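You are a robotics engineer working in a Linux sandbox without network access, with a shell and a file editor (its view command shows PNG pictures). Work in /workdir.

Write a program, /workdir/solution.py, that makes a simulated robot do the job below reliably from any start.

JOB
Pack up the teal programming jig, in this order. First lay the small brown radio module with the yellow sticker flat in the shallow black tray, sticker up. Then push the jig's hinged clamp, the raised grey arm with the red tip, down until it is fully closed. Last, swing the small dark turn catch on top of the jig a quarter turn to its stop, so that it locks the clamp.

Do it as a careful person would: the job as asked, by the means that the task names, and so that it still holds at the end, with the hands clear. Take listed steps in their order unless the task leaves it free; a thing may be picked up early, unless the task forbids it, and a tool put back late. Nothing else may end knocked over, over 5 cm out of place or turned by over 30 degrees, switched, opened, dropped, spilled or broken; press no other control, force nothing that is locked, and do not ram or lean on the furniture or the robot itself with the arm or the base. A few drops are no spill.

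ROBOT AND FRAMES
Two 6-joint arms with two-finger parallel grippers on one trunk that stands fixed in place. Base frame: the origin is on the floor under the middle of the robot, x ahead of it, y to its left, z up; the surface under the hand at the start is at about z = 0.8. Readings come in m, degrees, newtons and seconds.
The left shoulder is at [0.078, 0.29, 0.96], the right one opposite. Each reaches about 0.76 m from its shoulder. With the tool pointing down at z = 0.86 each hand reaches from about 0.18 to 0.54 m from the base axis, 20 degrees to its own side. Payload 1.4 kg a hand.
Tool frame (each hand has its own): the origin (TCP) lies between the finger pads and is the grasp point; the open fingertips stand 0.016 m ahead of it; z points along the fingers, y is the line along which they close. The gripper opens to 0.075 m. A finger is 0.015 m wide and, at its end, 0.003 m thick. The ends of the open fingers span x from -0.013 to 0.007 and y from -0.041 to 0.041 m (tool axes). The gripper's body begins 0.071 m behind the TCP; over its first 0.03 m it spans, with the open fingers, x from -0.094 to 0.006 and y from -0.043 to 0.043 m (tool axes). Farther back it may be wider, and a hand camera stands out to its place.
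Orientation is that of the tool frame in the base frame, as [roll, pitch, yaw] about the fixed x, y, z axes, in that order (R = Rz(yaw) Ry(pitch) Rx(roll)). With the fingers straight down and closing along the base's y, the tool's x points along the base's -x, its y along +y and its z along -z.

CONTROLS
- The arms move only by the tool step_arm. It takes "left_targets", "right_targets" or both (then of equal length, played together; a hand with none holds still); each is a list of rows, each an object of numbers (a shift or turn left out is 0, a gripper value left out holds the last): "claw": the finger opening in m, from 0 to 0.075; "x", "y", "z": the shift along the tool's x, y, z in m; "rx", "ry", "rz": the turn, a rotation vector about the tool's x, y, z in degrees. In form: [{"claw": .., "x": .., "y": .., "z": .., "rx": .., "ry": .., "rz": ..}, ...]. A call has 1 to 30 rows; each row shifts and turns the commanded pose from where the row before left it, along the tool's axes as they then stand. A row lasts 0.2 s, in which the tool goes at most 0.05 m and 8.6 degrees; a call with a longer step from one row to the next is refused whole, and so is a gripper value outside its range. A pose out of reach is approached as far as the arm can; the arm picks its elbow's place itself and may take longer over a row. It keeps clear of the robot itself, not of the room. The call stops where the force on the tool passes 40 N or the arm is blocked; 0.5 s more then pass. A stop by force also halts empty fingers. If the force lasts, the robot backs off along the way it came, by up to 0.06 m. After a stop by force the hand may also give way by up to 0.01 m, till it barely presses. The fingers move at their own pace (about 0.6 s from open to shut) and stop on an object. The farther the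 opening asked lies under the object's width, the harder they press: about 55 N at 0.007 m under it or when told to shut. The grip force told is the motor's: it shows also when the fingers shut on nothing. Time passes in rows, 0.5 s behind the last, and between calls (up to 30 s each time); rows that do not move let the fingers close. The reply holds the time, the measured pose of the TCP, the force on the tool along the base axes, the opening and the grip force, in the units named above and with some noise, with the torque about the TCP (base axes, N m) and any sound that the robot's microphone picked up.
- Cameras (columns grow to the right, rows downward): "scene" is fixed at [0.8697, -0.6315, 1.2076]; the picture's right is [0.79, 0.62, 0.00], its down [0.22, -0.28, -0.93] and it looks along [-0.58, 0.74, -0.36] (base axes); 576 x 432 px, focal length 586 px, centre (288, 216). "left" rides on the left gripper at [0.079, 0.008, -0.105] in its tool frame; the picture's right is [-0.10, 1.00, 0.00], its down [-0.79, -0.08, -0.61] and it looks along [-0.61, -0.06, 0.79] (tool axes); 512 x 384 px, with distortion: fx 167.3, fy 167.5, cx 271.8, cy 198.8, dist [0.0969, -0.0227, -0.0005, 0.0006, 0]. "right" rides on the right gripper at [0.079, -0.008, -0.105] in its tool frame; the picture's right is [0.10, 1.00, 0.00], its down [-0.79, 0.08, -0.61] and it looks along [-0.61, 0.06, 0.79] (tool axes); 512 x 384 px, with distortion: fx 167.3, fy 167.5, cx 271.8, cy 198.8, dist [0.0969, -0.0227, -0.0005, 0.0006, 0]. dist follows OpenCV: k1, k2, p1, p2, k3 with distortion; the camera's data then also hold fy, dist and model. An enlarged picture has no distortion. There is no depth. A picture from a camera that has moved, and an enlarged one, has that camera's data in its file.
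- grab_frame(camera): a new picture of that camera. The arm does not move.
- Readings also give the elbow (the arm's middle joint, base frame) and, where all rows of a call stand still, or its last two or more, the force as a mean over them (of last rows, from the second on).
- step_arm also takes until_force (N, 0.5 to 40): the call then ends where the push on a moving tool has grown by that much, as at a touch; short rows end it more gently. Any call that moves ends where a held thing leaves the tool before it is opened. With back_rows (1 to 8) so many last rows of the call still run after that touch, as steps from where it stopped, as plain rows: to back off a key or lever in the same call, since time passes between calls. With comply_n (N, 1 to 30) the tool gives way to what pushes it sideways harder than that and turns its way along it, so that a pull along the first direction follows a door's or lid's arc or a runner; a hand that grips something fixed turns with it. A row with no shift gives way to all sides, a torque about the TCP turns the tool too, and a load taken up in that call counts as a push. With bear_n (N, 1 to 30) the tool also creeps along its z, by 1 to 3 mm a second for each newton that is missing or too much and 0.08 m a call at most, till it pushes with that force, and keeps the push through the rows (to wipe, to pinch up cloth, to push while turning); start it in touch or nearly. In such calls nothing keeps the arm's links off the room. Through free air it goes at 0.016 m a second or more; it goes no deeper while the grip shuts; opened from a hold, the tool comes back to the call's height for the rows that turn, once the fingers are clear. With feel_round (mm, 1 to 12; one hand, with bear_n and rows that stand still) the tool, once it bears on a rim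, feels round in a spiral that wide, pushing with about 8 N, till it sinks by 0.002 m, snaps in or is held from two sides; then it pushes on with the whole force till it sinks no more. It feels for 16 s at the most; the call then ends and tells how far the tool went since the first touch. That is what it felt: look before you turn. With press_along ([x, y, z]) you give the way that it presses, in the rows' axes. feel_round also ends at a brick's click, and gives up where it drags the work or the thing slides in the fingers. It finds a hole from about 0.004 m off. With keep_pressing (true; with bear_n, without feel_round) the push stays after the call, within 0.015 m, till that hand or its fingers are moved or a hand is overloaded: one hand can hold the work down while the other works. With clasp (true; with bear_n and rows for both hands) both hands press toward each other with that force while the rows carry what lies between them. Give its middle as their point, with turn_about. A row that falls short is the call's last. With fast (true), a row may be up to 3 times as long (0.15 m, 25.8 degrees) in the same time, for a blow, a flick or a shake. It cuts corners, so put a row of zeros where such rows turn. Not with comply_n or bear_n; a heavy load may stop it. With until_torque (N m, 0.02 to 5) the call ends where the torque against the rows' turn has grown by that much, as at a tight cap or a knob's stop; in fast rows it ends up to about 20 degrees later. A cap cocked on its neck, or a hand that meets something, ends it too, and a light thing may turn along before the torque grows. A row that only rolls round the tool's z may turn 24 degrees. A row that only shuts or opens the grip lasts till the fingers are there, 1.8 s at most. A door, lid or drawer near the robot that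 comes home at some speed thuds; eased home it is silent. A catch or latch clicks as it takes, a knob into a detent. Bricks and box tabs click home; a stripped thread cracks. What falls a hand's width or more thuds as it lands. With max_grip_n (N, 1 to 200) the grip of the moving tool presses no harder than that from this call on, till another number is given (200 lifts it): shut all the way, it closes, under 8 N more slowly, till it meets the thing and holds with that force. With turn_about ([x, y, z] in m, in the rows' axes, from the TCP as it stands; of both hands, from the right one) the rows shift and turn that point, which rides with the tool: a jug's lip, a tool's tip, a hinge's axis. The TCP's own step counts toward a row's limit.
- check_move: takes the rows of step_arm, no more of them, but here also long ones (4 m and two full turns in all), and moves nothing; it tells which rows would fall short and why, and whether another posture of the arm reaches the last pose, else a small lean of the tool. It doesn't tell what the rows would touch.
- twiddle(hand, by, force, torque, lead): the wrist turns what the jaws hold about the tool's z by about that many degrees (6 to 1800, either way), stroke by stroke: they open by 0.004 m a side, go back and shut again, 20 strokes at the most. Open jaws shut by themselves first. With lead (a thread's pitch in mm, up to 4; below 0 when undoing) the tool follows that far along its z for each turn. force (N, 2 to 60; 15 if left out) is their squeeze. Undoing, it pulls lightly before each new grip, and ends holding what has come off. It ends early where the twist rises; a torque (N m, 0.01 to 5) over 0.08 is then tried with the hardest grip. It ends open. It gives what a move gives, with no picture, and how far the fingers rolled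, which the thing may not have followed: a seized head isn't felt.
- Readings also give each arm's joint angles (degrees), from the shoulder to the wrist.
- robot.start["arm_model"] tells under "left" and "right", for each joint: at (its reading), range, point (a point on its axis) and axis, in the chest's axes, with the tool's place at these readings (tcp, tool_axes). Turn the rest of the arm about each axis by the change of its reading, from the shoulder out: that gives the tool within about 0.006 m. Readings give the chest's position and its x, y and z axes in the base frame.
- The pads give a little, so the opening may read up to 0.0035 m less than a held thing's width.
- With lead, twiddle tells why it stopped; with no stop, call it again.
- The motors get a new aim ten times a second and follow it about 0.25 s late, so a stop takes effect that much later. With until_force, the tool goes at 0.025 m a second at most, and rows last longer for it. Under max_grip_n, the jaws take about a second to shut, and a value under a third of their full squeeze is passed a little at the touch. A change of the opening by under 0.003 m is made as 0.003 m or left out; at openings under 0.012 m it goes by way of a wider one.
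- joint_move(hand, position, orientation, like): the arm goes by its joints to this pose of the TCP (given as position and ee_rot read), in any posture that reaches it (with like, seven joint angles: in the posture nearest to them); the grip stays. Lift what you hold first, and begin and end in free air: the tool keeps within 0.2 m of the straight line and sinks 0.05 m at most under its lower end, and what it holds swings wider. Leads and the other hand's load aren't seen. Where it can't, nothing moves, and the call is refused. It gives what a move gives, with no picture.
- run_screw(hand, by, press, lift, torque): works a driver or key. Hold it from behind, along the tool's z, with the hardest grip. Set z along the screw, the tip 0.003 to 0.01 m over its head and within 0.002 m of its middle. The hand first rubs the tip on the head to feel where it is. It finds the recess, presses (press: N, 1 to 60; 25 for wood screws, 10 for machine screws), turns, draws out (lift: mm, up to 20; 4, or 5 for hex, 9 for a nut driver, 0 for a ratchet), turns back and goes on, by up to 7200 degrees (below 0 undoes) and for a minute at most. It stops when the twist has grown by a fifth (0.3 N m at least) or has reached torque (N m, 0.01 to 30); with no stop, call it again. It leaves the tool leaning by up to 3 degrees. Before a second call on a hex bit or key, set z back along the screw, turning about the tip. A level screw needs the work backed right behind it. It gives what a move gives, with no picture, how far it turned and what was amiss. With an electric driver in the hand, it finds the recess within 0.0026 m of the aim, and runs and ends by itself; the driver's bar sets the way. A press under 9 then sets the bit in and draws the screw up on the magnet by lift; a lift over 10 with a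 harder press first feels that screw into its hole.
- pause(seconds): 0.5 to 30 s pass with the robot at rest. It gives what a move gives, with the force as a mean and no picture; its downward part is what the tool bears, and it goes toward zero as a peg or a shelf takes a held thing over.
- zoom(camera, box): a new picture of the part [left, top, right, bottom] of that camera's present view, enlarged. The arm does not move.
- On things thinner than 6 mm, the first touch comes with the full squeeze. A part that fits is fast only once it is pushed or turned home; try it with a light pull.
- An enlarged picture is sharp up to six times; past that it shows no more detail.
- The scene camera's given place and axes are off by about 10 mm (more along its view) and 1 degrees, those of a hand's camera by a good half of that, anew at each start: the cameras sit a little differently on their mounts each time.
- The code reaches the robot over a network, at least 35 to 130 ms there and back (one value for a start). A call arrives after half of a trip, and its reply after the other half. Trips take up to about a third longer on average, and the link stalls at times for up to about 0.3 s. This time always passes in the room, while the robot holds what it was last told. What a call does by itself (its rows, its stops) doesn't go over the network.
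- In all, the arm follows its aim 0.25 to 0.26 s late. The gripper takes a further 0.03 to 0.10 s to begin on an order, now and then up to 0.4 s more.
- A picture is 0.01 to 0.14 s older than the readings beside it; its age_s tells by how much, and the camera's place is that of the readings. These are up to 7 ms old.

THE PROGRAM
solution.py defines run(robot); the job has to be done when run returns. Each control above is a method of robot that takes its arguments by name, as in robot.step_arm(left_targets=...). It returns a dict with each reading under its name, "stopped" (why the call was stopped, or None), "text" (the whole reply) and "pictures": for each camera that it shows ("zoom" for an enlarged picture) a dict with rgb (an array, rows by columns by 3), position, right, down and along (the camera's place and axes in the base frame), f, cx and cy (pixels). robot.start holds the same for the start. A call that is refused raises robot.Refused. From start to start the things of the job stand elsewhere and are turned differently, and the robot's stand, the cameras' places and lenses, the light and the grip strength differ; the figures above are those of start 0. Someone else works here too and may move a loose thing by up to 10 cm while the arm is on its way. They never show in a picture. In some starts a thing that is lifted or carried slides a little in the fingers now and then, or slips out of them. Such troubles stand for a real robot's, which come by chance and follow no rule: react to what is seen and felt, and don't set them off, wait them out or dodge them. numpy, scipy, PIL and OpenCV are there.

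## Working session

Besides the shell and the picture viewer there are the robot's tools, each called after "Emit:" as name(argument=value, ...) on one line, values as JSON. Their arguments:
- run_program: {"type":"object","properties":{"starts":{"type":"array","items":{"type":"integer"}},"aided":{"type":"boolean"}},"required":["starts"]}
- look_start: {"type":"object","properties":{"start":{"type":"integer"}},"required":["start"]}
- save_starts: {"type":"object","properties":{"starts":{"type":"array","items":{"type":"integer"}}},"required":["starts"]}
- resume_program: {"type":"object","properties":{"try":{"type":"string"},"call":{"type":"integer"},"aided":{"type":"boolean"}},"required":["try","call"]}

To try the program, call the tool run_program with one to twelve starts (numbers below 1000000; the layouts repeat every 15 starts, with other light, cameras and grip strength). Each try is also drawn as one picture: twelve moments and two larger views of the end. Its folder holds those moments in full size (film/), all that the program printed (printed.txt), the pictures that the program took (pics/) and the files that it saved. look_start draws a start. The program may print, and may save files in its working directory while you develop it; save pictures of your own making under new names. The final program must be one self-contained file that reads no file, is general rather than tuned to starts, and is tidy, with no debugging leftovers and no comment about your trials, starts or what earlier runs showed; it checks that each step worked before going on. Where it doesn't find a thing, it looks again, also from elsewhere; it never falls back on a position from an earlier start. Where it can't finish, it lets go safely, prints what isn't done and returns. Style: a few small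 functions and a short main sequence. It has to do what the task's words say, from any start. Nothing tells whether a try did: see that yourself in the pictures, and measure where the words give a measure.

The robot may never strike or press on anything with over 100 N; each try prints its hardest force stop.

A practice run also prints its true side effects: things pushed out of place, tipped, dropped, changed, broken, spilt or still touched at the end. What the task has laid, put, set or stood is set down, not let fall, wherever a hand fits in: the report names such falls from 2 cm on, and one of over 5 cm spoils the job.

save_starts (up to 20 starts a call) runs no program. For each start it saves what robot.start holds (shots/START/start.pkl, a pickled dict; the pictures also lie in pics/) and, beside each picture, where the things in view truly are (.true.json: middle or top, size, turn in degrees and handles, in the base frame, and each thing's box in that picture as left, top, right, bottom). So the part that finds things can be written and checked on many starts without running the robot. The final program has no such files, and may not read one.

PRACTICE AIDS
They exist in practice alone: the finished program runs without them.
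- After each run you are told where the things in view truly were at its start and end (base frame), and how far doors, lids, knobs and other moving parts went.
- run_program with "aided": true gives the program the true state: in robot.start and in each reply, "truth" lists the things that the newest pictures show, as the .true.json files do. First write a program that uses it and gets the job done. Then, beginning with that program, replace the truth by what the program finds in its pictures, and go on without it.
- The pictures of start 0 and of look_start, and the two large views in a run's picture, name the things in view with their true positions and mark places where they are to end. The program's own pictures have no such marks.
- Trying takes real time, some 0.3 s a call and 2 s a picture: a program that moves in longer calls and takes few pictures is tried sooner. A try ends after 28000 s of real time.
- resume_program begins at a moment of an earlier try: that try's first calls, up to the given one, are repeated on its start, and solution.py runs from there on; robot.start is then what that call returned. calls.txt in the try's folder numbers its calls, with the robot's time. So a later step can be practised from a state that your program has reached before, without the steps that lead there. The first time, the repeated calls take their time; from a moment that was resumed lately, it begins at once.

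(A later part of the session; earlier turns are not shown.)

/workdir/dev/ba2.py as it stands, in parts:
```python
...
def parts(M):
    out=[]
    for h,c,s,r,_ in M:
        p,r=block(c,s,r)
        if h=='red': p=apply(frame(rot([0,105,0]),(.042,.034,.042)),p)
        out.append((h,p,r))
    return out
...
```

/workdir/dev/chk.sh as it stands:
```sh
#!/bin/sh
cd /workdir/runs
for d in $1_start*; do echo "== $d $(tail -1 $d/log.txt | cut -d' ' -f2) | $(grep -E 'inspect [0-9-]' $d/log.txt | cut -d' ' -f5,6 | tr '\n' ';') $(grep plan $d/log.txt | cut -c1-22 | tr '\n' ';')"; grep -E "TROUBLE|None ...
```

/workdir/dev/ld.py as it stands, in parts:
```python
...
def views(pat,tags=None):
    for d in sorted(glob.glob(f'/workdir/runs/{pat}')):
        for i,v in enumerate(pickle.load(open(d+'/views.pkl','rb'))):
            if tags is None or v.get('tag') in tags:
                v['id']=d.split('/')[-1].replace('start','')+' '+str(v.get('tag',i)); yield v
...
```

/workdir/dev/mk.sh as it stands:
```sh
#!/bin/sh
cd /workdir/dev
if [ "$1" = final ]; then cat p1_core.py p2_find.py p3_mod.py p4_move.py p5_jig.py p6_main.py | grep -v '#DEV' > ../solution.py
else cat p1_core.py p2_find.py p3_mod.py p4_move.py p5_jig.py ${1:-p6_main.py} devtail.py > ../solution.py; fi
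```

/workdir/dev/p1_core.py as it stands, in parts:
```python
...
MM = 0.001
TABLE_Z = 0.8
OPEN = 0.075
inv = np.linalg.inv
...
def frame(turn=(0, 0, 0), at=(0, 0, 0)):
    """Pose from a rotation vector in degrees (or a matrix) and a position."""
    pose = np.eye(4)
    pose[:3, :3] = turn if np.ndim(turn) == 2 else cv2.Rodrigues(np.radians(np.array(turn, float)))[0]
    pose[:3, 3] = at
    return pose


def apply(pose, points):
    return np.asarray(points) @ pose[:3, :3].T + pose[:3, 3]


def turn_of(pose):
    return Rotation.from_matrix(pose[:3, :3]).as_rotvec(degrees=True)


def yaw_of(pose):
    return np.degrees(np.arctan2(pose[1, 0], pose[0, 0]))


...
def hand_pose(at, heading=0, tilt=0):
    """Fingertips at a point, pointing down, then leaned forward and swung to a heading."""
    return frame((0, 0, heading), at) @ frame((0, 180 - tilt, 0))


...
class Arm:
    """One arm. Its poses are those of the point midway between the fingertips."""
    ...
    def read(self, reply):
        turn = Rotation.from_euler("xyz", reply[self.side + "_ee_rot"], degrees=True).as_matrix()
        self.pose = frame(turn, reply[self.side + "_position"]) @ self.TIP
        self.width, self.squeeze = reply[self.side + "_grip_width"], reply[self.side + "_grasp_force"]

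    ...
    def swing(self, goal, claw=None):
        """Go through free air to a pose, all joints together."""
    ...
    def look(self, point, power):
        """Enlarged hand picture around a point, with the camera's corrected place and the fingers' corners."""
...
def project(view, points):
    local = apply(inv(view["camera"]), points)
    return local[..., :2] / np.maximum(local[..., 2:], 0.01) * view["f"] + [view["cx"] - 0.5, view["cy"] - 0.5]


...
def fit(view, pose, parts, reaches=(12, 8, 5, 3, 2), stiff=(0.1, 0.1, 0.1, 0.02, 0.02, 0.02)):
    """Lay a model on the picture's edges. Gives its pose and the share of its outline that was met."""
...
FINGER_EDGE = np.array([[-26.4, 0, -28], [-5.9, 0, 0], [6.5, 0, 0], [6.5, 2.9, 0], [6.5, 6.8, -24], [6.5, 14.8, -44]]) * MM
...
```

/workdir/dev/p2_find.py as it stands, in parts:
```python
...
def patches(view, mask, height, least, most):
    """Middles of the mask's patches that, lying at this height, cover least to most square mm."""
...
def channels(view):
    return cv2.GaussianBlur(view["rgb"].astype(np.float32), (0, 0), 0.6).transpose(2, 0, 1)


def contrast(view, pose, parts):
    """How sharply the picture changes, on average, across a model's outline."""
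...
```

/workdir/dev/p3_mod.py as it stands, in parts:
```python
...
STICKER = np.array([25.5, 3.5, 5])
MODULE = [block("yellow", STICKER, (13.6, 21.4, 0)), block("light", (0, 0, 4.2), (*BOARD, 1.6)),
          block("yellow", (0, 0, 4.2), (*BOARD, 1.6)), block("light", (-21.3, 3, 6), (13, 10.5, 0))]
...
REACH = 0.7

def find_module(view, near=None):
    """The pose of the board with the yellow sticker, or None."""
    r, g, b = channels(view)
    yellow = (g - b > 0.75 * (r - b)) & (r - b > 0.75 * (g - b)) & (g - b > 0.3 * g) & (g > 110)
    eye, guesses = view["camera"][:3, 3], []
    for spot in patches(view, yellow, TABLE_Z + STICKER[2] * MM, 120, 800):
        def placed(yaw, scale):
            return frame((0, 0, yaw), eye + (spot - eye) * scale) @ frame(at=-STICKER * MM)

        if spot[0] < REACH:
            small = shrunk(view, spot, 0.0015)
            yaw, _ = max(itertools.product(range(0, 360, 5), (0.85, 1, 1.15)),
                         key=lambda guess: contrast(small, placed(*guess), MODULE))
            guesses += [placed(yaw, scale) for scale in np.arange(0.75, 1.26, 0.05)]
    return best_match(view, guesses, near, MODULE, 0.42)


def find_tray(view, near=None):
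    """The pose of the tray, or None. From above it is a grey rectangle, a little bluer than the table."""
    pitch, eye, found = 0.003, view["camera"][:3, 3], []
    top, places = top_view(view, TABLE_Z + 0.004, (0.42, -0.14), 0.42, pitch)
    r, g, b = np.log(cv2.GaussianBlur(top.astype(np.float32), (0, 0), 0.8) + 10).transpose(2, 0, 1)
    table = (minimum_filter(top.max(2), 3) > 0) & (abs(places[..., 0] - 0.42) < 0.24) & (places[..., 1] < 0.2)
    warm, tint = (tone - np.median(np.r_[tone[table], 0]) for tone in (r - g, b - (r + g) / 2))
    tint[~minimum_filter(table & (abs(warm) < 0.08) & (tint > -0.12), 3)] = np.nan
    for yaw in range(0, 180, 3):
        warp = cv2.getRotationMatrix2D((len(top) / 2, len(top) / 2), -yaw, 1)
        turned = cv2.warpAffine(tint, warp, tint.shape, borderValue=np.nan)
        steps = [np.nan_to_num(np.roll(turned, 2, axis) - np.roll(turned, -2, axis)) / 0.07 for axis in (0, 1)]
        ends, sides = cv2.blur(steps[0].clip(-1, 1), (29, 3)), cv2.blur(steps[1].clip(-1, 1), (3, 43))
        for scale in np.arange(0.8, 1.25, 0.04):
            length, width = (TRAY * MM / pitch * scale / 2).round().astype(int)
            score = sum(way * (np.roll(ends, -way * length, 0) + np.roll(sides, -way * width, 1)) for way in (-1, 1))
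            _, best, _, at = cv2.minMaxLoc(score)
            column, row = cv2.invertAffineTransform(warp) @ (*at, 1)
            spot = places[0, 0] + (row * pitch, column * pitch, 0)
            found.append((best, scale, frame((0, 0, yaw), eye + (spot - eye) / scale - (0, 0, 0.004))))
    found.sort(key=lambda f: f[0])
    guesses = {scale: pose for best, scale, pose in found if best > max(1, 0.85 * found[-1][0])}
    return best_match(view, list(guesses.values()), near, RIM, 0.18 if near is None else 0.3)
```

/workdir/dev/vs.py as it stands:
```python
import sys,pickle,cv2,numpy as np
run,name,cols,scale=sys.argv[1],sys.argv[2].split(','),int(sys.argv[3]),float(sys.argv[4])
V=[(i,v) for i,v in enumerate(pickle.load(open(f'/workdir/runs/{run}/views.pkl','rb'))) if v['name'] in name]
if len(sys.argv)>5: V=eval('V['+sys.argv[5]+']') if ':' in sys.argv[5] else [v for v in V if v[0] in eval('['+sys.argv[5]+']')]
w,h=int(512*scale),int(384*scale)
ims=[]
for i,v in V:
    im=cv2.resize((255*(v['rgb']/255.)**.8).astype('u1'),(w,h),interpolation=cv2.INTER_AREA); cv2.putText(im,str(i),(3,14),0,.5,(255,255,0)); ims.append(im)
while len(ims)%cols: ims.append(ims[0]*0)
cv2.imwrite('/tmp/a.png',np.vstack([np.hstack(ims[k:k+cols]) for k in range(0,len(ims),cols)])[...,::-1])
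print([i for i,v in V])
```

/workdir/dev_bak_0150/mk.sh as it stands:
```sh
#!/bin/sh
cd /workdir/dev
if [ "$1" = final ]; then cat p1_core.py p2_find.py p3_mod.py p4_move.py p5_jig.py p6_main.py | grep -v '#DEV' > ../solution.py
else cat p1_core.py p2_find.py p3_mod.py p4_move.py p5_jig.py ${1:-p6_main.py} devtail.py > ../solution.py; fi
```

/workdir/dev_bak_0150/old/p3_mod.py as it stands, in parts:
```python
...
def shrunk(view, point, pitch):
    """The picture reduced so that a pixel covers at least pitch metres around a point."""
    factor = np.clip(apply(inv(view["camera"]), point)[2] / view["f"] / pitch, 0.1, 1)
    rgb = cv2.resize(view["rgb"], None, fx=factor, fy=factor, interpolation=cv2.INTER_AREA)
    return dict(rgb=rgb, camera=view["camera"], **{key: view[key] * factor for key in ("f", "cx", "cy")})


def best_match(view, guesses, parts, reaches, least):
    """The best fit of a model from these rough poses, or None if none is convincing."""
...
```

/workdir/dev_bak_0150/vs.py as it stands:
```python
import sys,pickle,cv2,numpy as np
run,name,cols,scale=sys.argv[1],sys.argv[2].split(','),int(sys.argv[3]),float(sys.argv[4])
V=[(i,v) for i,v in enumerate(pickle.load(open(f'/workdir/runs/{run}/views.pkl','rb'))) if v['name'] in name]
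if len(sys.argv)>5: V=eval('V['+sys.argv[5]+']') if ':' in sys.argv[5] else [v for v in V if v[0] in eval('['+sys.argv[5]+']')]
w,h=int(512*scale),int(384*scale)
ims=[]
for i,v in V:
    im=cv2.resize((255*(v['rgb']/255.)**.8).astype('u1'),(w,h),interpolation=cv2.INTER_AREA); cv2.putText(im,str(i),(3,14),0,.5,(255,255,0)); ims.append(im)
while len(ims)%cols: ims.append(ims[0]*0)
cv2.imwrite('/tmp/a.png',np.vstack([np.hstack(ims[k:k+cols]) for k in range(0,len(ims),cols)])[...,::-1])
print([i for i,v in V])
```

Emit:
run_program(starts=[1,2,3,12,14])

```text
start 1: the program ran to its end; ended at 171 s after 79 calls; force stops 0; side effects: none; picture: runs/019_start1/film.png
truly, at the start (base frame, m): spare radio module with the yellow sticker middle [0.361, -0.007, 0.805], turned 51.0 degrees; black module tray middle [0.363, -0.244, 0.804], turned 9.0 degrees; jig clamp middle [0.696, 0.024, 0.881], turned to 105.0 degrees (shut 0.0, open 105.0); jig turn catch middle [0.643, 0.052, 0.852], turned to 90.0 degrees (shut 0.0, open 90.0); START key middle [0.604, -0.058, 0.83], slid to -0.0 (shut 0.0, open 0.002); module programming jig middle [0.64, -0.01, 0.823], turned -90.0 degrees
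truly, at the end (base frame, m): spare radio module with the yellow sticker middle [0.362, -0.241, 0.807], turned 101.0 degrees; black module tray middle [0.364, -0.244, 0.804], turned 10.0 degrees; jig clamp middle [0.696, 0.024, 0.881], turned to 105.0 degrees (shut 0.0, open 105.0); jig turn catch middle [0.643, 0.052, 0.852], turned to 90.0 degrees (shut 0.0, open 90.0); spare radio module with the orange sticker middle [0.305, -0.5, 0.805], turned -90.0 degrees; tester contact arm middle [0.599, -0.356, 0.834], turned to -40.0 degrees (shut -40.0, open 0.0); coin cell tester middle [0.59, -0.38, 0.811], turned -90.0 degrees; bronze pocket drive middle [0.67, -0.51, 0.804], turned -78.0 degrees; memory stick middle [0.697, -0.346, 0.804], turned -11.0 degrees
truly, parts that move: jig clamp turns from 0 (shut) to 105 (open) degrees: 105 at the start, 105 to 105 on the way, 105 at the end; jig turn catch turns from 0 (shut) to 90 (open) degrees: 90 at the start, 90 to 90 on the way, 90 at the end; START key slides from 0 (shut) to 2 (open) mm: -0 at the start, -0 to -0 on the way, -0 at the end; tester contact arm turns from -40 (shut) to 0 (open) degrees: -40 at the start, -40 to -40 on the way, -40 at the end; top drawer unit drawer slides from 0 (shut) to 455 (open) mm: 0 at the start, 0 to 0 on the way, 0 at the end; PING key slides from 0 (shut) to 2 (open) mm: -0 at the start, -0 to -0 on the way, -0 at the end; LOG key slides from 0 (shut) to 2 (open) mm: -0 at the start, -0 to -0 on the way, -0 at the end; METER key slides from 0 (shut) to 2 (open) mm: -0 at the start, -0 to -0 on the way, -0 at the end
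pack_module: test drop
The jig is packed up.

start 2: the program ran to its end; ended at 287 s after 129 calls; force stops 0; side effects: none; picture: runs/019_start2/film.png
truly, at the start (base frame, m): spare radio module with the yellow sticker middle [0.27, 0.006, 0.805], turned 72.0 degrees; black module tray middle [0.423, -0.27, 0.804], turned 6.0 degrees; jig clamp middle [0.646, 0.024, 0.881], turned to 105.0 degrees (shut 0.0, open 105.0); jig turn catch middle [0.593, 0.052, 0.852], turned to 90.0 degrees (shut 0.0, open 90.0); START key middle [0.554, -0.058, 0.83], slid to -0.0 (shut 0.0, open 0.002); module programming jig middle [0.59, -0.01, 0.823], turned -90.0 degrees; tester contact arm middle [0.549, -0.356, 0.834], turned to -40.0 degrees (shut -40.0, open 0.0)
truly, at the end (base frame, m): spare radio module with the yellow sticker middle [0.484, -0.262, 0.809], turned 88.0 degrees; black module tray middle [0.423, -0.27, 0.804], turned 6.0 degrees; jig clamp middle [0.646, 0.024, 0.881], turned to 105.0 degrees (shut 0.0, open 105.0); jig turn catch middle [0.593, 0.052, 0.852], turned to 90.0 degrees (shut 0.0, open 90.0); spare radio module with the orange sticker middle [0.317, -0.5, 0.805], turned -90.0 degrees; tester contact arm middle [0.549, -0.356, 0.834], turned to -40.0 degrees (shut -40.0, open 0.0); coin cell tester middle [0.54, -0.38, 0.811], turned -90.0 degrees; coin cell marked A middle [0.515, -0.5, 0.802], turned 30.0 degrees; spare radio module with the blue sticker middle [0.317, -0.6, 0.805], turned -90.0 degrees; coin cell marked B middle [0.503, -0.536, 0.802], turned 30.0 degrees; coin cell marked C middle [0.515, -0.572, 0.802], turned 30.0 degrees; bronze pocket drive middle [0.62, -0.51, 0.804], turned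 -78.0 degrees; memory stick middle [0.647, -0.346, 0.804], turned -11.0 degrees; HALT key middle [0.728, -0.385, 0.84], slid to -0.0 (shut 0.0, open 0.002); black card reader middle [0.693, -0.495, 0.807], turned -98.0 degrees; SAVE key middle [0.728, -0.351, 0.84], slid to -0.0 (shut 0.0, open 0.002)
truly, parts that move: jig clamp turns from 0 (shut) to 105 (open) degrees: 105 at the start, 105 to 105 on the way, 105 at the end; jig turn catch turns from 0 (shut) to 90 (open) degrees: 90 at the start, 90 to 90 on the way, 90 at the end; START key slides from 0 (shut) to 2 (open) mm: -0 at the start, -0 to -0 on the way, -0 at the end; tester contact arm turns from -40 (shut) to 0 (open) degrees: -40 at the start, -40 to -40 on the way, -40 at the end; LOG key slides from 0 (shut) to 2 (open) mm: -0 at the start, -0 to -0 on the way, -0 at the end; METER key slides from 0 (shut) to 2 (open) mm: -0 at the start, -0 to -0 on the way, -0 at the end; PING key slides from 0 (shut) to 2 (open) mm: -0 at the start, -0 to -0 on the way, -0 at the end; FLASH key slides from 0 (shut) to 2 (open) mm: -0 at the start, -0 to -0 on the way, -0 at the end
pack_module: test drop
pack_module: a thing of the job is not to be seen
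pack_module: a thing of the job is not to be seen
pack_module: a thing of the job is not to be seen
pack_module: a thing of the job is not to be seen
pack_module: a thing of the job is not to be seen
Not done: laying the module in the tray, locking the clamp shut

start 3: the program ran to its end; ended at 133 s after 67 calls; force stops 0; side effects: none; picture: runs/019_start3/film.png
truly, at the start (base frame, m): spare radio module with the yellow sticker middle [0.373, -0.061, 0.805], turned 180.0 degrees; black module tray middle [0.375, -0.19, 0.804], turned -12.0 degrees; jig clamp middle [0.646, 0.074, 0.881], turned to 105.0 degrees (shut 0.0, open 105.0); jig turn catch middle [0.593, 0.102, 0.852], turned to 90.0 degrees (shut 0.0, open 90.0); START key middle [0.554, -0.008, 0.83], slid to -0.0 (shut 0.0, open 0.002); tester contact arm middle [0.549, -0.306, 0.834], turned to -40.0 degrees (shut -40.0, open 0.0); coin cell tester middle [0.54, -0.33, 0.811], turned -90.0 degrees; spare radio module with the orange sticker middle [0.28, -0.45, 0.805], turned -90.0 degrees; module programming jig middle [0.59, 0.04, 0.823], turned -90.0 degrees; coin cell marked A middle [0.515, -0.45, 0.802], turned 30.0 degrees; memory stick middle [0.647, -0.296, 0.804], turned -11.0 degrees
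truly, at the end (base frame, m): spare radio module with the yellow sticker middle [0.372, -0.192, 0.807], turned -99.0 degrees; black module tray middle [0.375, -0.19, 0.804], turned -12.0 degrees; jig clamp middle [0.646, 0.074, 0.881], turned to 105.0 degrees (shut 0.0, open 105.0); jig turn catch middle [0.593, 0.102, 0.852], turned to 90.0 degrees (shut 0.0, open 90.0); coin cell marked A middle [0.515, -0.45, 0.802], turned 30.0 degrees; tester contact arm middle [0.549, -0.306, 0.834], turned to -40.0 degrees (shut -40.0, open 0.0); coin cell marked B middle [0.503, -0.486, 0.802], turned 30.0 degrees; coin cell tester middle [0.54, -0.33, 0.811], turned -90.0 degrees; coin cell marked C middle [0.515, -0.522, 0.802], turned 30.0 degrees; bronze pocket drive middle [0.62, -0.46, 0.804], turned -78.0 degrees; memory stick middle [0.647, -0.296, 0.804], turned -11.0 degrees; black card reader middle [0.693, -0.445, 0.807], turned -98.0 degrees; HALT key middle [0.728, -0.335, 0.84], slid to -0.0 (shut 0.0, open 0.002); SAVE key middle [0.728, -0.301, 0.84], slid to -0.0 (shut 0.0, open 0.002)
truly, parts that move: jig clamp turns from 0 (shut) to 105 (open) degrees: 105 at the start, 105 to 105 on the way, 105 at the end; jig turn catch turns from 0 (shut) to 90 (open) degrees: 90 at the start, 90 to 90 on the way, 90 at the end; START key slides from 0 (shut) to 2 (open) mm: -0 at the start, -0 to -0 on the way, -0 at the end; tester contact arm turns from -40 (shut) to 0 (open) degrees: -40 at the start, -40 to -40 on the way, -40 at the end; SAVE key slides from 0 (shut) to 2 (open) mm: -0 at the start, -0 to -0 on the way, -0 at the end; FLASH key slides from 0 (shut) to 2 (open) mm: -0 at the start, -0 to -0 on the way, -0 at the end; HALT key slides from 0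 (shut) to 2 (open) mm: -0 at the start, -0 to -0 on the way, -0 at the end; LOG key slides from 0 (shut) to 2 (open) mm: -0 at the start, -0 to -0 on the way, -0 at the end
pack_module: test drop
The jig is packed up.

start 12: the program ran to its end; ended at 204 s after 84 calls; force stops 0; side effects: none; picture: runs/019_start12/film.png
truly, at the start (base frame, m): spare radio module with the yellow sticker middle [0.359, 0.11, 0.805], turned 81.0 degrees; black module tray middle [0.277, -0.109, 0.804], turned -166.0 degrees; jig clamp middle [0.646, 0.074, 0.881], turned to 105.0 degrees (shut 0.0, open 105.0); jig turn catch middle [0.593, 0.102, 0.852], turned to 90.0 degrees (shut 0.0, open 90.0); START key middle [0.554, -0.008, 0.83], slid to -0.0 (shut 0.0, open 0.002); module programming jig middle [0.59, 0.04, 0.823], turned -90.0 degrees; tester contact arm middle [0.549, -0.306, 0.834], turned to -40.0 degrees (shut -40.0, open 0.0); coin cell tester middle [0.54, -0.33, 0.811], turned -90.0 degrees; spare radio module with the orange sticker middle [0.293, -0.45, 0.805], turned -90.0 degrees
truly, at the end (base frame, m): spare radio module with the yellow sticker middle [0.279, -0.104, 0.807], turned 55.0 degrees; black module tray middle [0.281, -0.105, 0.804], turned -166.0 degrees; jig clamp middle [0.646, 0.074, 0.881], turned to 105.0 degrees (shut 0.0, open 105.0); jig turn catch middle [0.593, 0.102, 0.852], turned to 90.0 degrees (shut 0.0, open 90.0); coin cell marked A middle [0.515, -0.45, 0.802], turned 30.0 degrees; coin cell marked B middle [0.503, -0.486, 0.802], turned 30.0 degrees; tester contact arm middle [0.549, -0.306, 0.834], turned to -40.0 degrees (shut -40.0, open 0.0); coin cell tester middle [0.54,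 -0.33, 0.811], turned -90.0 degrees; coin cell marked C middle [0.515, -0.522, 0.802], turned 30.0 degrees; bronze pocket drive middle [0.62, -0.46, 0.804], turned -78.0 degrees; memory stick middle [0.647, -0.296, 0.804], turned -11.0 degrees; black card reader middle [0.693, -0.445, 0.807], turned -98.0 degrees; HALT key middle [0.728, -0.335, 0.84], slid to -0.0 (shut 0.0, open 0.002); SAVE key middle [0.728, -0.301, 0.84], slid to -0.0 (shut 0.0, open 0.002); FLASH key middle [0.728, -0.267, 0.84], slid to -0.0 (shut 0.0, open 0.002); METER key middle [0.728, -0.233, 0.84], slid to -0.0 (shut 0.0, open 0.002)
truly, parts that move: jig clamp turns from 0 (shut) to 105 (open) degrees: 105 at the start, 105 to 105 on the way, 105 at the end; jig turn catch turns from 0 (shut) to 90 (open) degrees: 90 at the start, 90 to 90 on the way, 90 at the end; START key slides from 0 (shut) to 2 (open) mm: -0 at the start, -0 to -0 on the way, -0 at the end; tester contact arm turns from -40 (shut) to 0 (open) degrees: -40 at the start, -40 to -40 on the way, -40 at the end; LOG key slides from 0 (shut) to 2 (open) mm: -0 at the start, -0 to -0 on the way, -0 at the end; FLASH key slides from 0 (shut) to 2 (open) mm: -0 at the start, -0 to -0 on the way, -0 at the end; PING key slides from 0 (shut) to 2 (open) mm: -0 at the start, -0 to -0 on the way, -0 at the end; HALT key slides from 0 (shut) to 2 (open) mm: -0 at the start, -0 to -0 on the way, -0 at the end
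pack_module: test drop
The jig is packed up.

start 14: the program ran to its end; ended at 152 s after 74 calls; force stops 0; side effects: none; picture: runs/019_start14/film.png
truly, at the start (base frame, m): spare radio module with the yellow sticker middle [0.317, 0.082, 0.805], turned -51.0 degrees; black module tray middle [0.44, -0.135, 0.804], turned -117.0 degrees; jig clamp middle [0.646, 0.074, 0.881], turned to 105.0 degrees (shut 0.0, open 105.0); jig turn catch middle [0.593, 0.102, 0.852], turned to 90.0 degrees (shut 0.0, open 90.0); START key middle [0.554, -0.008, 0.83], slid to -0.0 (shut 0.0, open 0.002); module programming jig middle [0.59, 0.04, 0.823], turned -90.0 degrees; tester contact arm middle [0.549, -0.306, 0.834], turned to -40.0 degrees (shut -40.0, open 0.0); coin cell tester middle [0.54, -0.33, 0.811], turned -90.0 degrees; spare radio module with the orange sticker middle [0.282, -0.45, 0.805], turned -90.0 degrees
truly, at the end (base frame, m): spare radio module with the yellow sticker middle [0.44, -0.139, 0.807], turned -29.0 degrees; black module tray middle [0.44, -0.135, 0.804], turned -117.0 degrees; jig clamp middle [0.646, 0.074, 0.881], turned to 105.0 degrees (shut 0.0, open 105.0); jig turn catch middle [0.593, 0.102, 0.852], turned to 90.0 degrees (shut 0.0, open 90.0); spare radio module with the orange sticker middle [0.282, -0.45, 0.805], turned -90.0 degrees; tester contact arm middle [0.549, -0.306, 0.834], turned to -40.0 degrees (shut -40.0, open 0.0); spare radio module with the blue sticker middle [0.282, -0.55, 0.805], turned -90.0 degrees; coin cell marked B middle [0.503, -0.486, 0.802], turned 30.0 degrees; coin cell tester middle [0.54, -0.33, 0.811], turned -90.0 degrees; bronze pocket drive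 middle [0.62, -0.46, 0.804], turned -78.0 degrees; memory stick middle [0.647, -0.296, 0.804], turned -11.0 degrees; black card reader middle [0.693, -0.445, 0.807], turned -98.0 degrees; HALT key middle [0.728, -0.335, 0.84], slid to -0.0 (shut 0.0, open 0.002); SAVE key middle [0.728, -0.301, 0.84], slid to -0.0 (shut 0.0, open 0.002); FLASH key middle [0.728, -0.267, 0.84], slid to -0.0 (shut 0.0, open 0.002)
truly, parts that move: jig clamp turns from 0 (shut) to 105 (open) degrees: 105 at the start, 105 to 105 on the way, 105 at the end; jig turn catch turns from 0 (shut) to 90 (open) degrees: 90 at the start, 90 to 90 on the way, 90 at the end; START key slides from 0 (shut) to 2 (open) mm: -0 at the start, -0 to -0 on the way, -0 at the end; tester contact arm turns from -40 (shut) to 0 (open) degrees: -40 at the start, -40 to -40 on the way, -40 at the end; METER key slides from 0 (shut) to 2 (open) mm: -0 at the start, -0 to -0 on the way, -0 at the end; LOG key slides from 0 (shut) to 2 (open) mm: -0 at the start, -0 to -0 on the way, -0 at the end; FLASH key slides from 0 (shut) to 2 (open) mm: -0 at the start, -0 to -0 on the way, -0 at the end; HALT key slides from 0 (shut) to 2 (open) mm: -0 at the start, -0 to -0 on the way, -0 at the end
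pack_module: test drop
The jig is packed up.
```

```bash
cd /workdir/dev; ./chk.sh 019 | grep -v "#[12][0-9] None" | cut -c1-150 | uniq; grep TEST ../runs/019*/log.txt; grep -h "pack_module/grip" ../runs/019*/log.txt | cut -c1-130; grep -E "find_" ../runs/019_start2/log.txt | sed -n '7,16p'; python vs.py 019_start2 left,right 3 0.8 8,9,10,11,12,13
```

```text
== 019_start1 171s |     plan right 10 0 94.;   plan right 10 0 100;
   TROUBLE test drop
== 019_start12 204s |     plan left 10 0 48.9;   plan right 10 90 14;
   TROUBLE test drop
== 019_start14 152s |     plan right 10 0 -40;   plan right 10 90 57;
   TROUBLE test drop
== 019_start2 287s |     plan right 10 0 84.;
   find_module #4 None
   TROUBLE test drop
   TROUBLE a thing of the job is not to be seen
   find_module #30 None
   find_module #31 None
   find_module #32 None
   find_module #33 None
   find_module #34 None
   TROUBLE a thing of the job is not to be seen
== 019_start3 133s |     plan right 10 180 7;   plan right 10 90 -8;
   TROUBLE test drop
../runs/019_start1/log.txt:   TEST DROP 4 (0, -38)
../runs/019_start12/log.txt:   TEST DROP 4 (0, -38)
../runs/019_start14/log.txt:   TEST DROP 5 (0, -58)
../runs/019_start2/log.txt:   TEST DROP 1 (0, -66)
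../runs/019_start3/log.txt:   TEST DROP 3 (0, 64)
 64s r pack_module/grip n1 at [357.8 -10.1 801.3] err [-1.2  2.3  5.9] F [1.6 2.1 7.5] w 30.5
 138s r pack_module/grip n1 at [ 404.3 -240.8  801.7] err [-0.6  1.3  5.2] F [2.8 0.  5.9] w 30.5
 92s l pack_module/grip n1 at [454.7  82.5 801.7] err [0.6 0.5 6.1] F [ 0.6 -1.   2.9] w 30.5
 174s r pack_module/grip n1 at [307.8 -90.9 803. ] err [4.8 0.1 3.8] F [-0.9 -0.2  4.5] w 64.5
 74s r pack_module/grip n1 at [316.1  87.9 805.6] err [0.2 1.5 1.5] F [2.9 2.6 2.7] w 30.3
 121s r pack_module/grip n1 at [482.7 -73.5 802.4] err [-1.7  0.6  5.2] F [-3.7 -1.1  3.3] w 64.4
 76s r pack_module/grip n1 at [242.  -80.6 799.8] err [-3.1  2.3  3.9] F [-0.7  0.5  7.2] w 30.4
 59s r pack_module/grip n1 at [372.2 -67.7 800.9] err [ 0.5 -2.1  6. ] F [1.1 0.8 4.7] w 30.3
 105s r pack_module/grip n1 at [ 306.9 -186.2  799.8] err [-0.5 -3.1  5.9] F [1.  0.1 9. ] w 64.8
   find_module #7 [245.1 -82.9 798.8] tilt [1.1 4.9] yaw 80
   find_tray #8 [ 417.5 -276.4  793.4] tilt [ 2.8 -1.2] yaw 93
   find_tray #9 [ 416.5 -272.6  793.8] tilt [ 1.5 -0.5] yaw 93
   find_module #10 None
   find_tray #10 [ 409.1 -290.4  789.7] tilt [ 1.2 -0.3] yaw 94
   find_module #11 None
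   find_module #12 None
   find_module #13 None
   find_module #14 None
   find_module #15 None
[8, 9, 10, 11, 12, 13]
```

View /tmp/a.png

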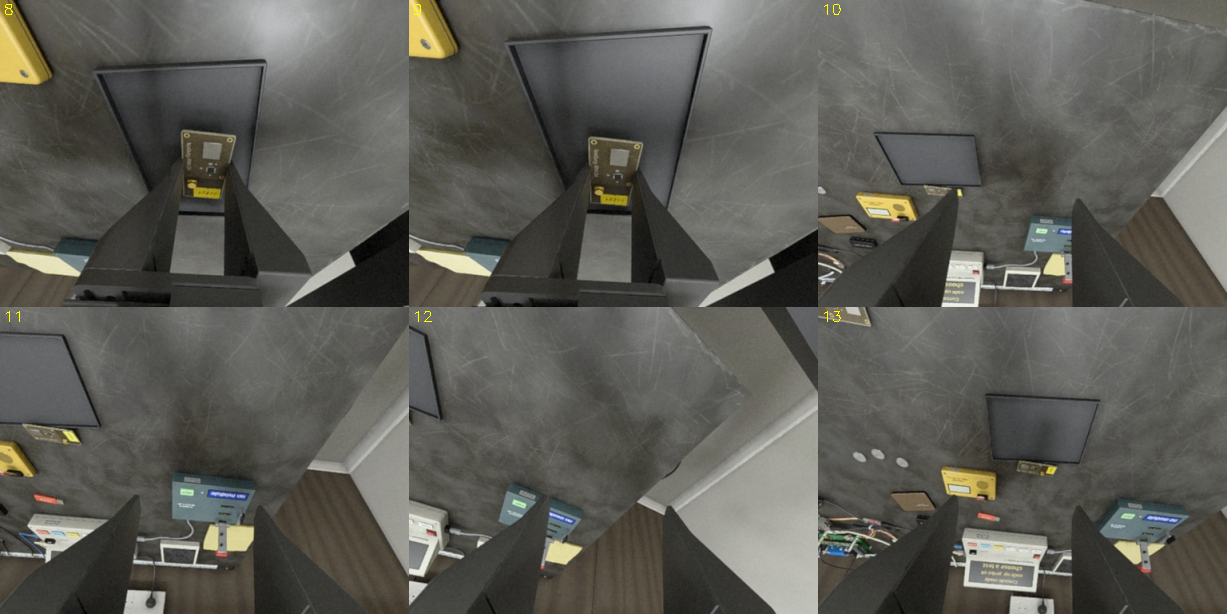

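```bash
cd /workdir/dev; python - <<'EOF'
def sub(fn, a, b):
    s = open(fn).read(); assert s.count(a) == 1, (fn, a, s.count(a)); open(fn, "w").write(s.replace(a, b))
s = open("p3_mod.py").read()
sub("p3_mod.py", s[s.index("def find_module"):s.index("def find_tray")], '''def module_guesses(view, spot, lean):
    """Rough poses of a module that leans by these turns and has its sticker on the line of sight to a spot."""
    eye, small = view["camera"][:3, 3], shrunk(view, spot, 0.0015)

    def placed(yaw, scale):
        return frame((0, 0, yaw), eye + (spot - eye) * scale) @ frame(lean) @ frame(at=-STICKER * MM)

    yaw, _ = max(itertools.product(range(0, 360, 5), (0.85, 1, 1.15)),
                 key=lambda guess: contrast(small, placed(*guess), MODULE))
    return [placed(yaw, scale) for scale in np.arange(0.75, 1.26, 0.05)]


def find_module(view, near=None):
    """The pose of the board with the yellow sticker, lying flat or leaning on the tray's rim, or None."""
    r, g, b = channels(view)
    yellow = (g - b > 0.75 * (r - b)) & (r - b > 0.75 * (g - b)) & (g - b > 0.3 * g) & (g > 110)
    spots = [spot for spot in patches(view, yellow, TABLE_Z + STICKER[2] * MM, 120, 800) if spot[0] < REACH]
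    for leans in ([(0, 0, 0)], [(-14, 0, 0), (14, 0, 0), (0, -8, 0), (0, 8, 0)]):
        guesses = [guess for spot in spots for lean in leans for guess in module_guesses(view, spot, lean)]
        module = best_match(view, guesses, near, MODULE, 0.42)
        if module is not None:
            return module
    return None


''')
EOF
cat > t24.py <<'EOF'
exec(open('ld.py').read()); exec(open('p3_mod.py').read())
import sys
def show(p): return "None" if p is None else f"{p[:3,3]/MM} tilt {turn_of(frame((0,0,-yaw_of(p)))@p)[:2]} yaw {yaw_of(p):.0f}"
for pat in sys.argv[1:]:
  for v in views(pat):
    if 'find_module' in v and v['find_module'] is None and int(v['id'].split()[1])<16:
        t=time.time(); p=find_module(v); print(v['id'], show(p), round(time.time()-t,1))
EOF
python t24.py '019_*' '018_*' '016_*'
```

```text
019_2 4 None 8.1
019_2 10 None 5.8
019_2 11 [ 473.36 -284.79  794.86] tilt [16.22  1.81] yaw 86 5.9
019_2 12 None 0.0
019_2 13 [ 477.39 -263.47  782.42] tilt [15.75 -0.03] yaw 85 17.8
019_2 14 None 6.0
019_2 15 None 12.7
018_0 2 None 10.0
018_0 5 None 7.4
018_1 4 None 0.0
018_1 5 None 0.0
016_0 2 None 0.0
016_5 4 None 7.6
```

```bash
cd /workdir/dev; python - <<'EOF'
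def sub(fn, a, b):
    s = open(fn).read(); assert s.count(a) == 1, (fn, a, s.count(a)); open(fn, "w").write(s.replace(a, b))
s = open("p3_mod.py").read()
sub("p3_mod.py", s[s.index("def module_guesses"):s.index("def find_module")], '''def module_guesses(view, spot, leans):
    """Rough poses of a module that has its sticker on the line of sight to a spot and one of these leans."""
    eye, small = view["camera"][:3, 3], shrunk(view, spot, 0.0015)

    def placed(yaw, lean, scale):
        return frame((0, 0, yaw), eye + (spot - eye) * scale) @ frame(lean) @ frame(at=-STICKER * MM)

    yaw, lean, _ = max(itertools.product(range(0, 360, 5), leans, (0.85, 1, 1.15)),
                       key=lambda guess: contrast(small, placed(*guess), MODULE))
    return [placed(yaw, lean, scale) for scale in np.arange(0.75, 1.26, 0.05)]


''')
sub("p3_mod.py", "for spot in spots for lean in leans for guess in module_guesses(view, spot, lean)]", "for spot in spots for guess in module_guesses(view, spot, leans)]")
EOF
python t24.py '019_*' '018_*' '016_*'
```

```text
019_2 4 None 3.5
019_2 10 None 3.6
019_2 11 [ 473.36 -284.79  794.86] tilt [16.22  1.81] yaw 86 3.1
019_2 12 None 0.0
019_2 13 [ 477.39 -263.47  782.42] tilt [15.75 -0.03] yaw 85 9.8
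019_2 14 None 3.0
019_2 15 None 6.1
018_0 2 None 3.0
018_0 5 None 2.8
018_1 4 None 0.0
018_1 5 None 0.0
016_0 2 None 0.0
016_5 4 None 2.9
```

```bash
cd /workdir/dev; cat > t25.py <<'EOF'
exec(open('ld.py').read()); exec(open('p3_mod.py').read())
import sys
from multiprocessing import Pool
cv2.setNumThreads(1)
_bm=best_match
def job(v):
    v=dict(v); p=v['find_module']; v['rgb']=v['rgb'].copy()
    if p is not None:
        c=apply(p,np.array([[-40,-22,4],[40,-22,4],[40,22,4],[-40,22,4]])*MM)
        cv2.fillConvexPoly(v['rgb'],project(v,c).astype(np.int32),(90,90,88))
    global best_match
    sc=[0]
    def bm(view,g,near,parts,least):
        r=_bm(view,g,near,parts,0.2)
        if r is not None:
            pose,share=fit(view,r,parts,(2,),(1,1,0.1,.02,.02,.02)); sc.append(share*contrast(view,r,parts[:1]))
        return None
    best_match=bm
    find_module(v)
    return v['id'],np.round(sc[1:],2)
V=[v for pat in ('014_*','016_*','017_*','018_*','019_*') for v in views(pat) if 'find_module' in v and v['hand'][2,3]>0.95 and not v['id'].startswith('019_2')]
with Pool(2) as P:
    R=P.map(job,V)
print(len(R),[r for r in R if len(r[1])])
EOF
OMP_NUM_THREADS=1 timeout 550 python t25.py
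```

```text
43 [('014_7 2', array([0.23, 0.31])), ('016_0 3', array([0.24, 0.25])), ('016_1 2', array([0.25])), ('016_2 2', array([0.2])), ('016_3 2', array([0.22, 0.24])), ('016_5 2', array([0.19])), ('016_5 6', array([0.28])), ('017_11 2', array([0.24, 0.21])), ('017_39 2', array([0.25])), ('018_0 2', array([0.25, 0.24])), ('018_1 2', array([0.24, 0.21])), ('018_1 16', array([0.26, 0.19])), ('018_2 2', array([0.21])), ('019_1 2', array([0.18, 0.18])), ('019_3 2', array([0.2 , 0.25]))]
```

```bash
cd /workdir/dev; cat > t26.py <<'EOF'
exec(open('ld.py').read())
from multiprocessing import Pool
cv2.setNumThreads(1)
finger = FINGER_EDGE + (0, OPEN / 2, 0)
parts = [dict(tone="dark", points=finger, rounding=0, order=range(6)), dict(tone="dark", points=finger * (1, -1, 1), rounding=0, order=range(5, -1, -1))]
def job(v):
    seen, share = max((fit(v, v['hand'] @ frame(at=shift), parts, (30, 20, 12, 8, 5, 3, 3), (5, 5, 5, 0.05, 0.05, 0.05)) for shift in itertools.product((-0.008, 0, 0.008), repeat=3)), key=lambda f: f[1])
    m=inv(seen)@v['hand']
    return f"{v['id']} {v['name'][0]} {share:.2f} {np.round(m[:3,3]/MM,1)}"
V=[v for pat in ('016_*','017_*') for v in views(pat) if not any(k.startswith('find') for k in v) and v['hand'][2,3]>1.03]
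with Pool(2) as P: print(*P.map(job,V),sep=' | ')
EOF
OMP_NUM_THREADS=1 timeout 550 python t26.py; grep -h "share" ../runs/01[67]*/log.txt | awk '{print $2}' | sort -n | head -12 | tr '\n' ' '
```

```text
016_0 0 l 0.98 [ 2.8 -2.8  3.8] | 016_0 1 r 0.61 [ 0.7 -6.7  3.4] | 016_1 0 l 0.99 [-1.5 -2.8 -4.5] | 016_1 1 r 0.59 [1.6 2.3 2.6] | 016_2 0 l 0.97 [ 8.6 -4.2 -6.1] | 016_2 1 r 0.64 [-8.   5.3 11.7] | 016_3 0 l 0.88 [ -0.7 -11.2  -4.6] | 016_3 1 r 0.59 [-1.6 -1.8 -0.3] | 016_5 0 l 0.99 [ 2.2 -3.1 -6.9] | 016_5 1 r 0.63 [1.4 2.3 9.9] | 016_9 0 l 0.98 [8.  4.5 5. ] | 016_9 1 r 0.74 [-6.7 -2.4 -6.6] | 017_10 0 l 0.87 [-6.7  3.3 12.9] | 017_10 1 r 0.51 [-2.   1.5  4.5] | 017_10 2 r 0.45 [-2.6  1.7  6.1] | 017_10 3 r 0.73 [-2.5  1.8  5.9] | 017_11 0 l 0.95 [6.8 4.7 9.5] | 017_11 1 r 0.62 [ 0.9  3.5 -5.1] | 017_12 0 l 0.99 [ 4.3  1.  -3.7] | 017_12 1 r 0.67 [ 7.2 -0.8 -5.1] | 017_13 0 l 0.91 [-9.2  0.2  6.7] | 017_13 1 r 0.79 [-1.3 -0.1 -2.2] | 017_14 0 l 0.92 [0.5 1.  5.1] | 017_14 1 r 0.38 [-1.1 -2.8  7.6] | 017_14 2 r 0.68 [ 2.7 -5.3  1.4] | 017_24 0 l 0.99 [ 4.5  0.1 -2.2] | 017_24 1 r 0.45 [ 3.  -0.8 -6.4] | 017_24 2 r 0.72 [ 0.8  0.8 -0.7] | 017_39 0 l 0.95 [-0.1 -1.   2.8] | 017_39 1 r 0.65 [-2.4  7.4 -3.7] | 017_8 0 l 0.90 [-4.  -5.8  6. ] | 017_8 1 r 0.43 [  3.8 -10.6   1.1] | 017_8 2 r 0.56 [ 2.2 -8.7  5.8]
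0.64 0.65 0.68 0.68 0.68 0.69 0.69 0.69 0.71 0.72 0.72 0.74 
```

```bash
cd /workdir/dev; python vs.py 017_start10 left,right 4 0.6 0,1,2,3; cp /tmp/a.png /tmp/b.png; python vs.py 017_start8 left,right 4 0.6 0,1,2,3; python -c "
import cv2,numpy as np
cv2.imwrite('/tmp/a.png',np.vstack([cv2.imread('/tmp/b.png'),cv2.imread('/tmp/a.png')]))"
```

```text
[0, 1, 2, 3]
[0, 1, 2, 3]
```

View /tmp/a.png

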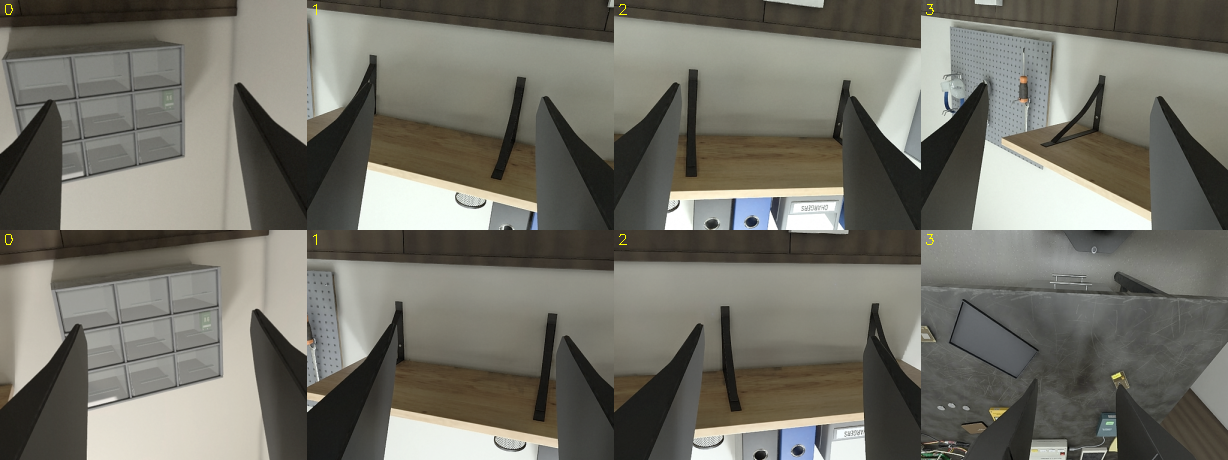

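```bash
cd /workdir/dev; cat > e10.py <<'EOF'


def run(robot):
    finger = FINGER_EDGE + (0, OPEN / 2, 0)
    parts = [dict(tone="dark", points=finger, rounding=0, order=range(6)),
             dict(tone="dark", points=finger * (1, -1, 1), rounding=0, order=range(5, -1, -1))]
    for side in ("right",):
      arm = Arm(robot, side)
      out = []
      for heading, tilt in ((20, 70), (45, 70), (60, 70), (75, 70), (60, 90), (40, 90), (20, 90), (20, 105)):
        try:
            arm.swing(hand_pose((0.38, 0.4 * arm.sign, 1.05), heading * arm.sign, tilt), OPEN)
        except Trouble as e:
            out.append(f"{heading},{tilt} {e}"); continue
        view = arm.look(apply(arm.pose, (0, 0, -0.012)), 3)
        seen, share = max((fit(view, arm.pose @ frame(at=shift), parts, (30, 20, 12, 8, 5, 3, 3), (5, 5, 5, 0.05, 0.05, 0.05))
                           for shift in itertools.product((-0.008, 0, 0.008), repeat=3)), key=lambda f: f[1])
        out.append(f"{heading},{tilt} {share:.2f} {(inv(seen) @ arm.pose)[:3,3]/MM}")
      print(*out, sep=" | ")
EOF
./mk.sh e10.py
```

```text
(no output)
```

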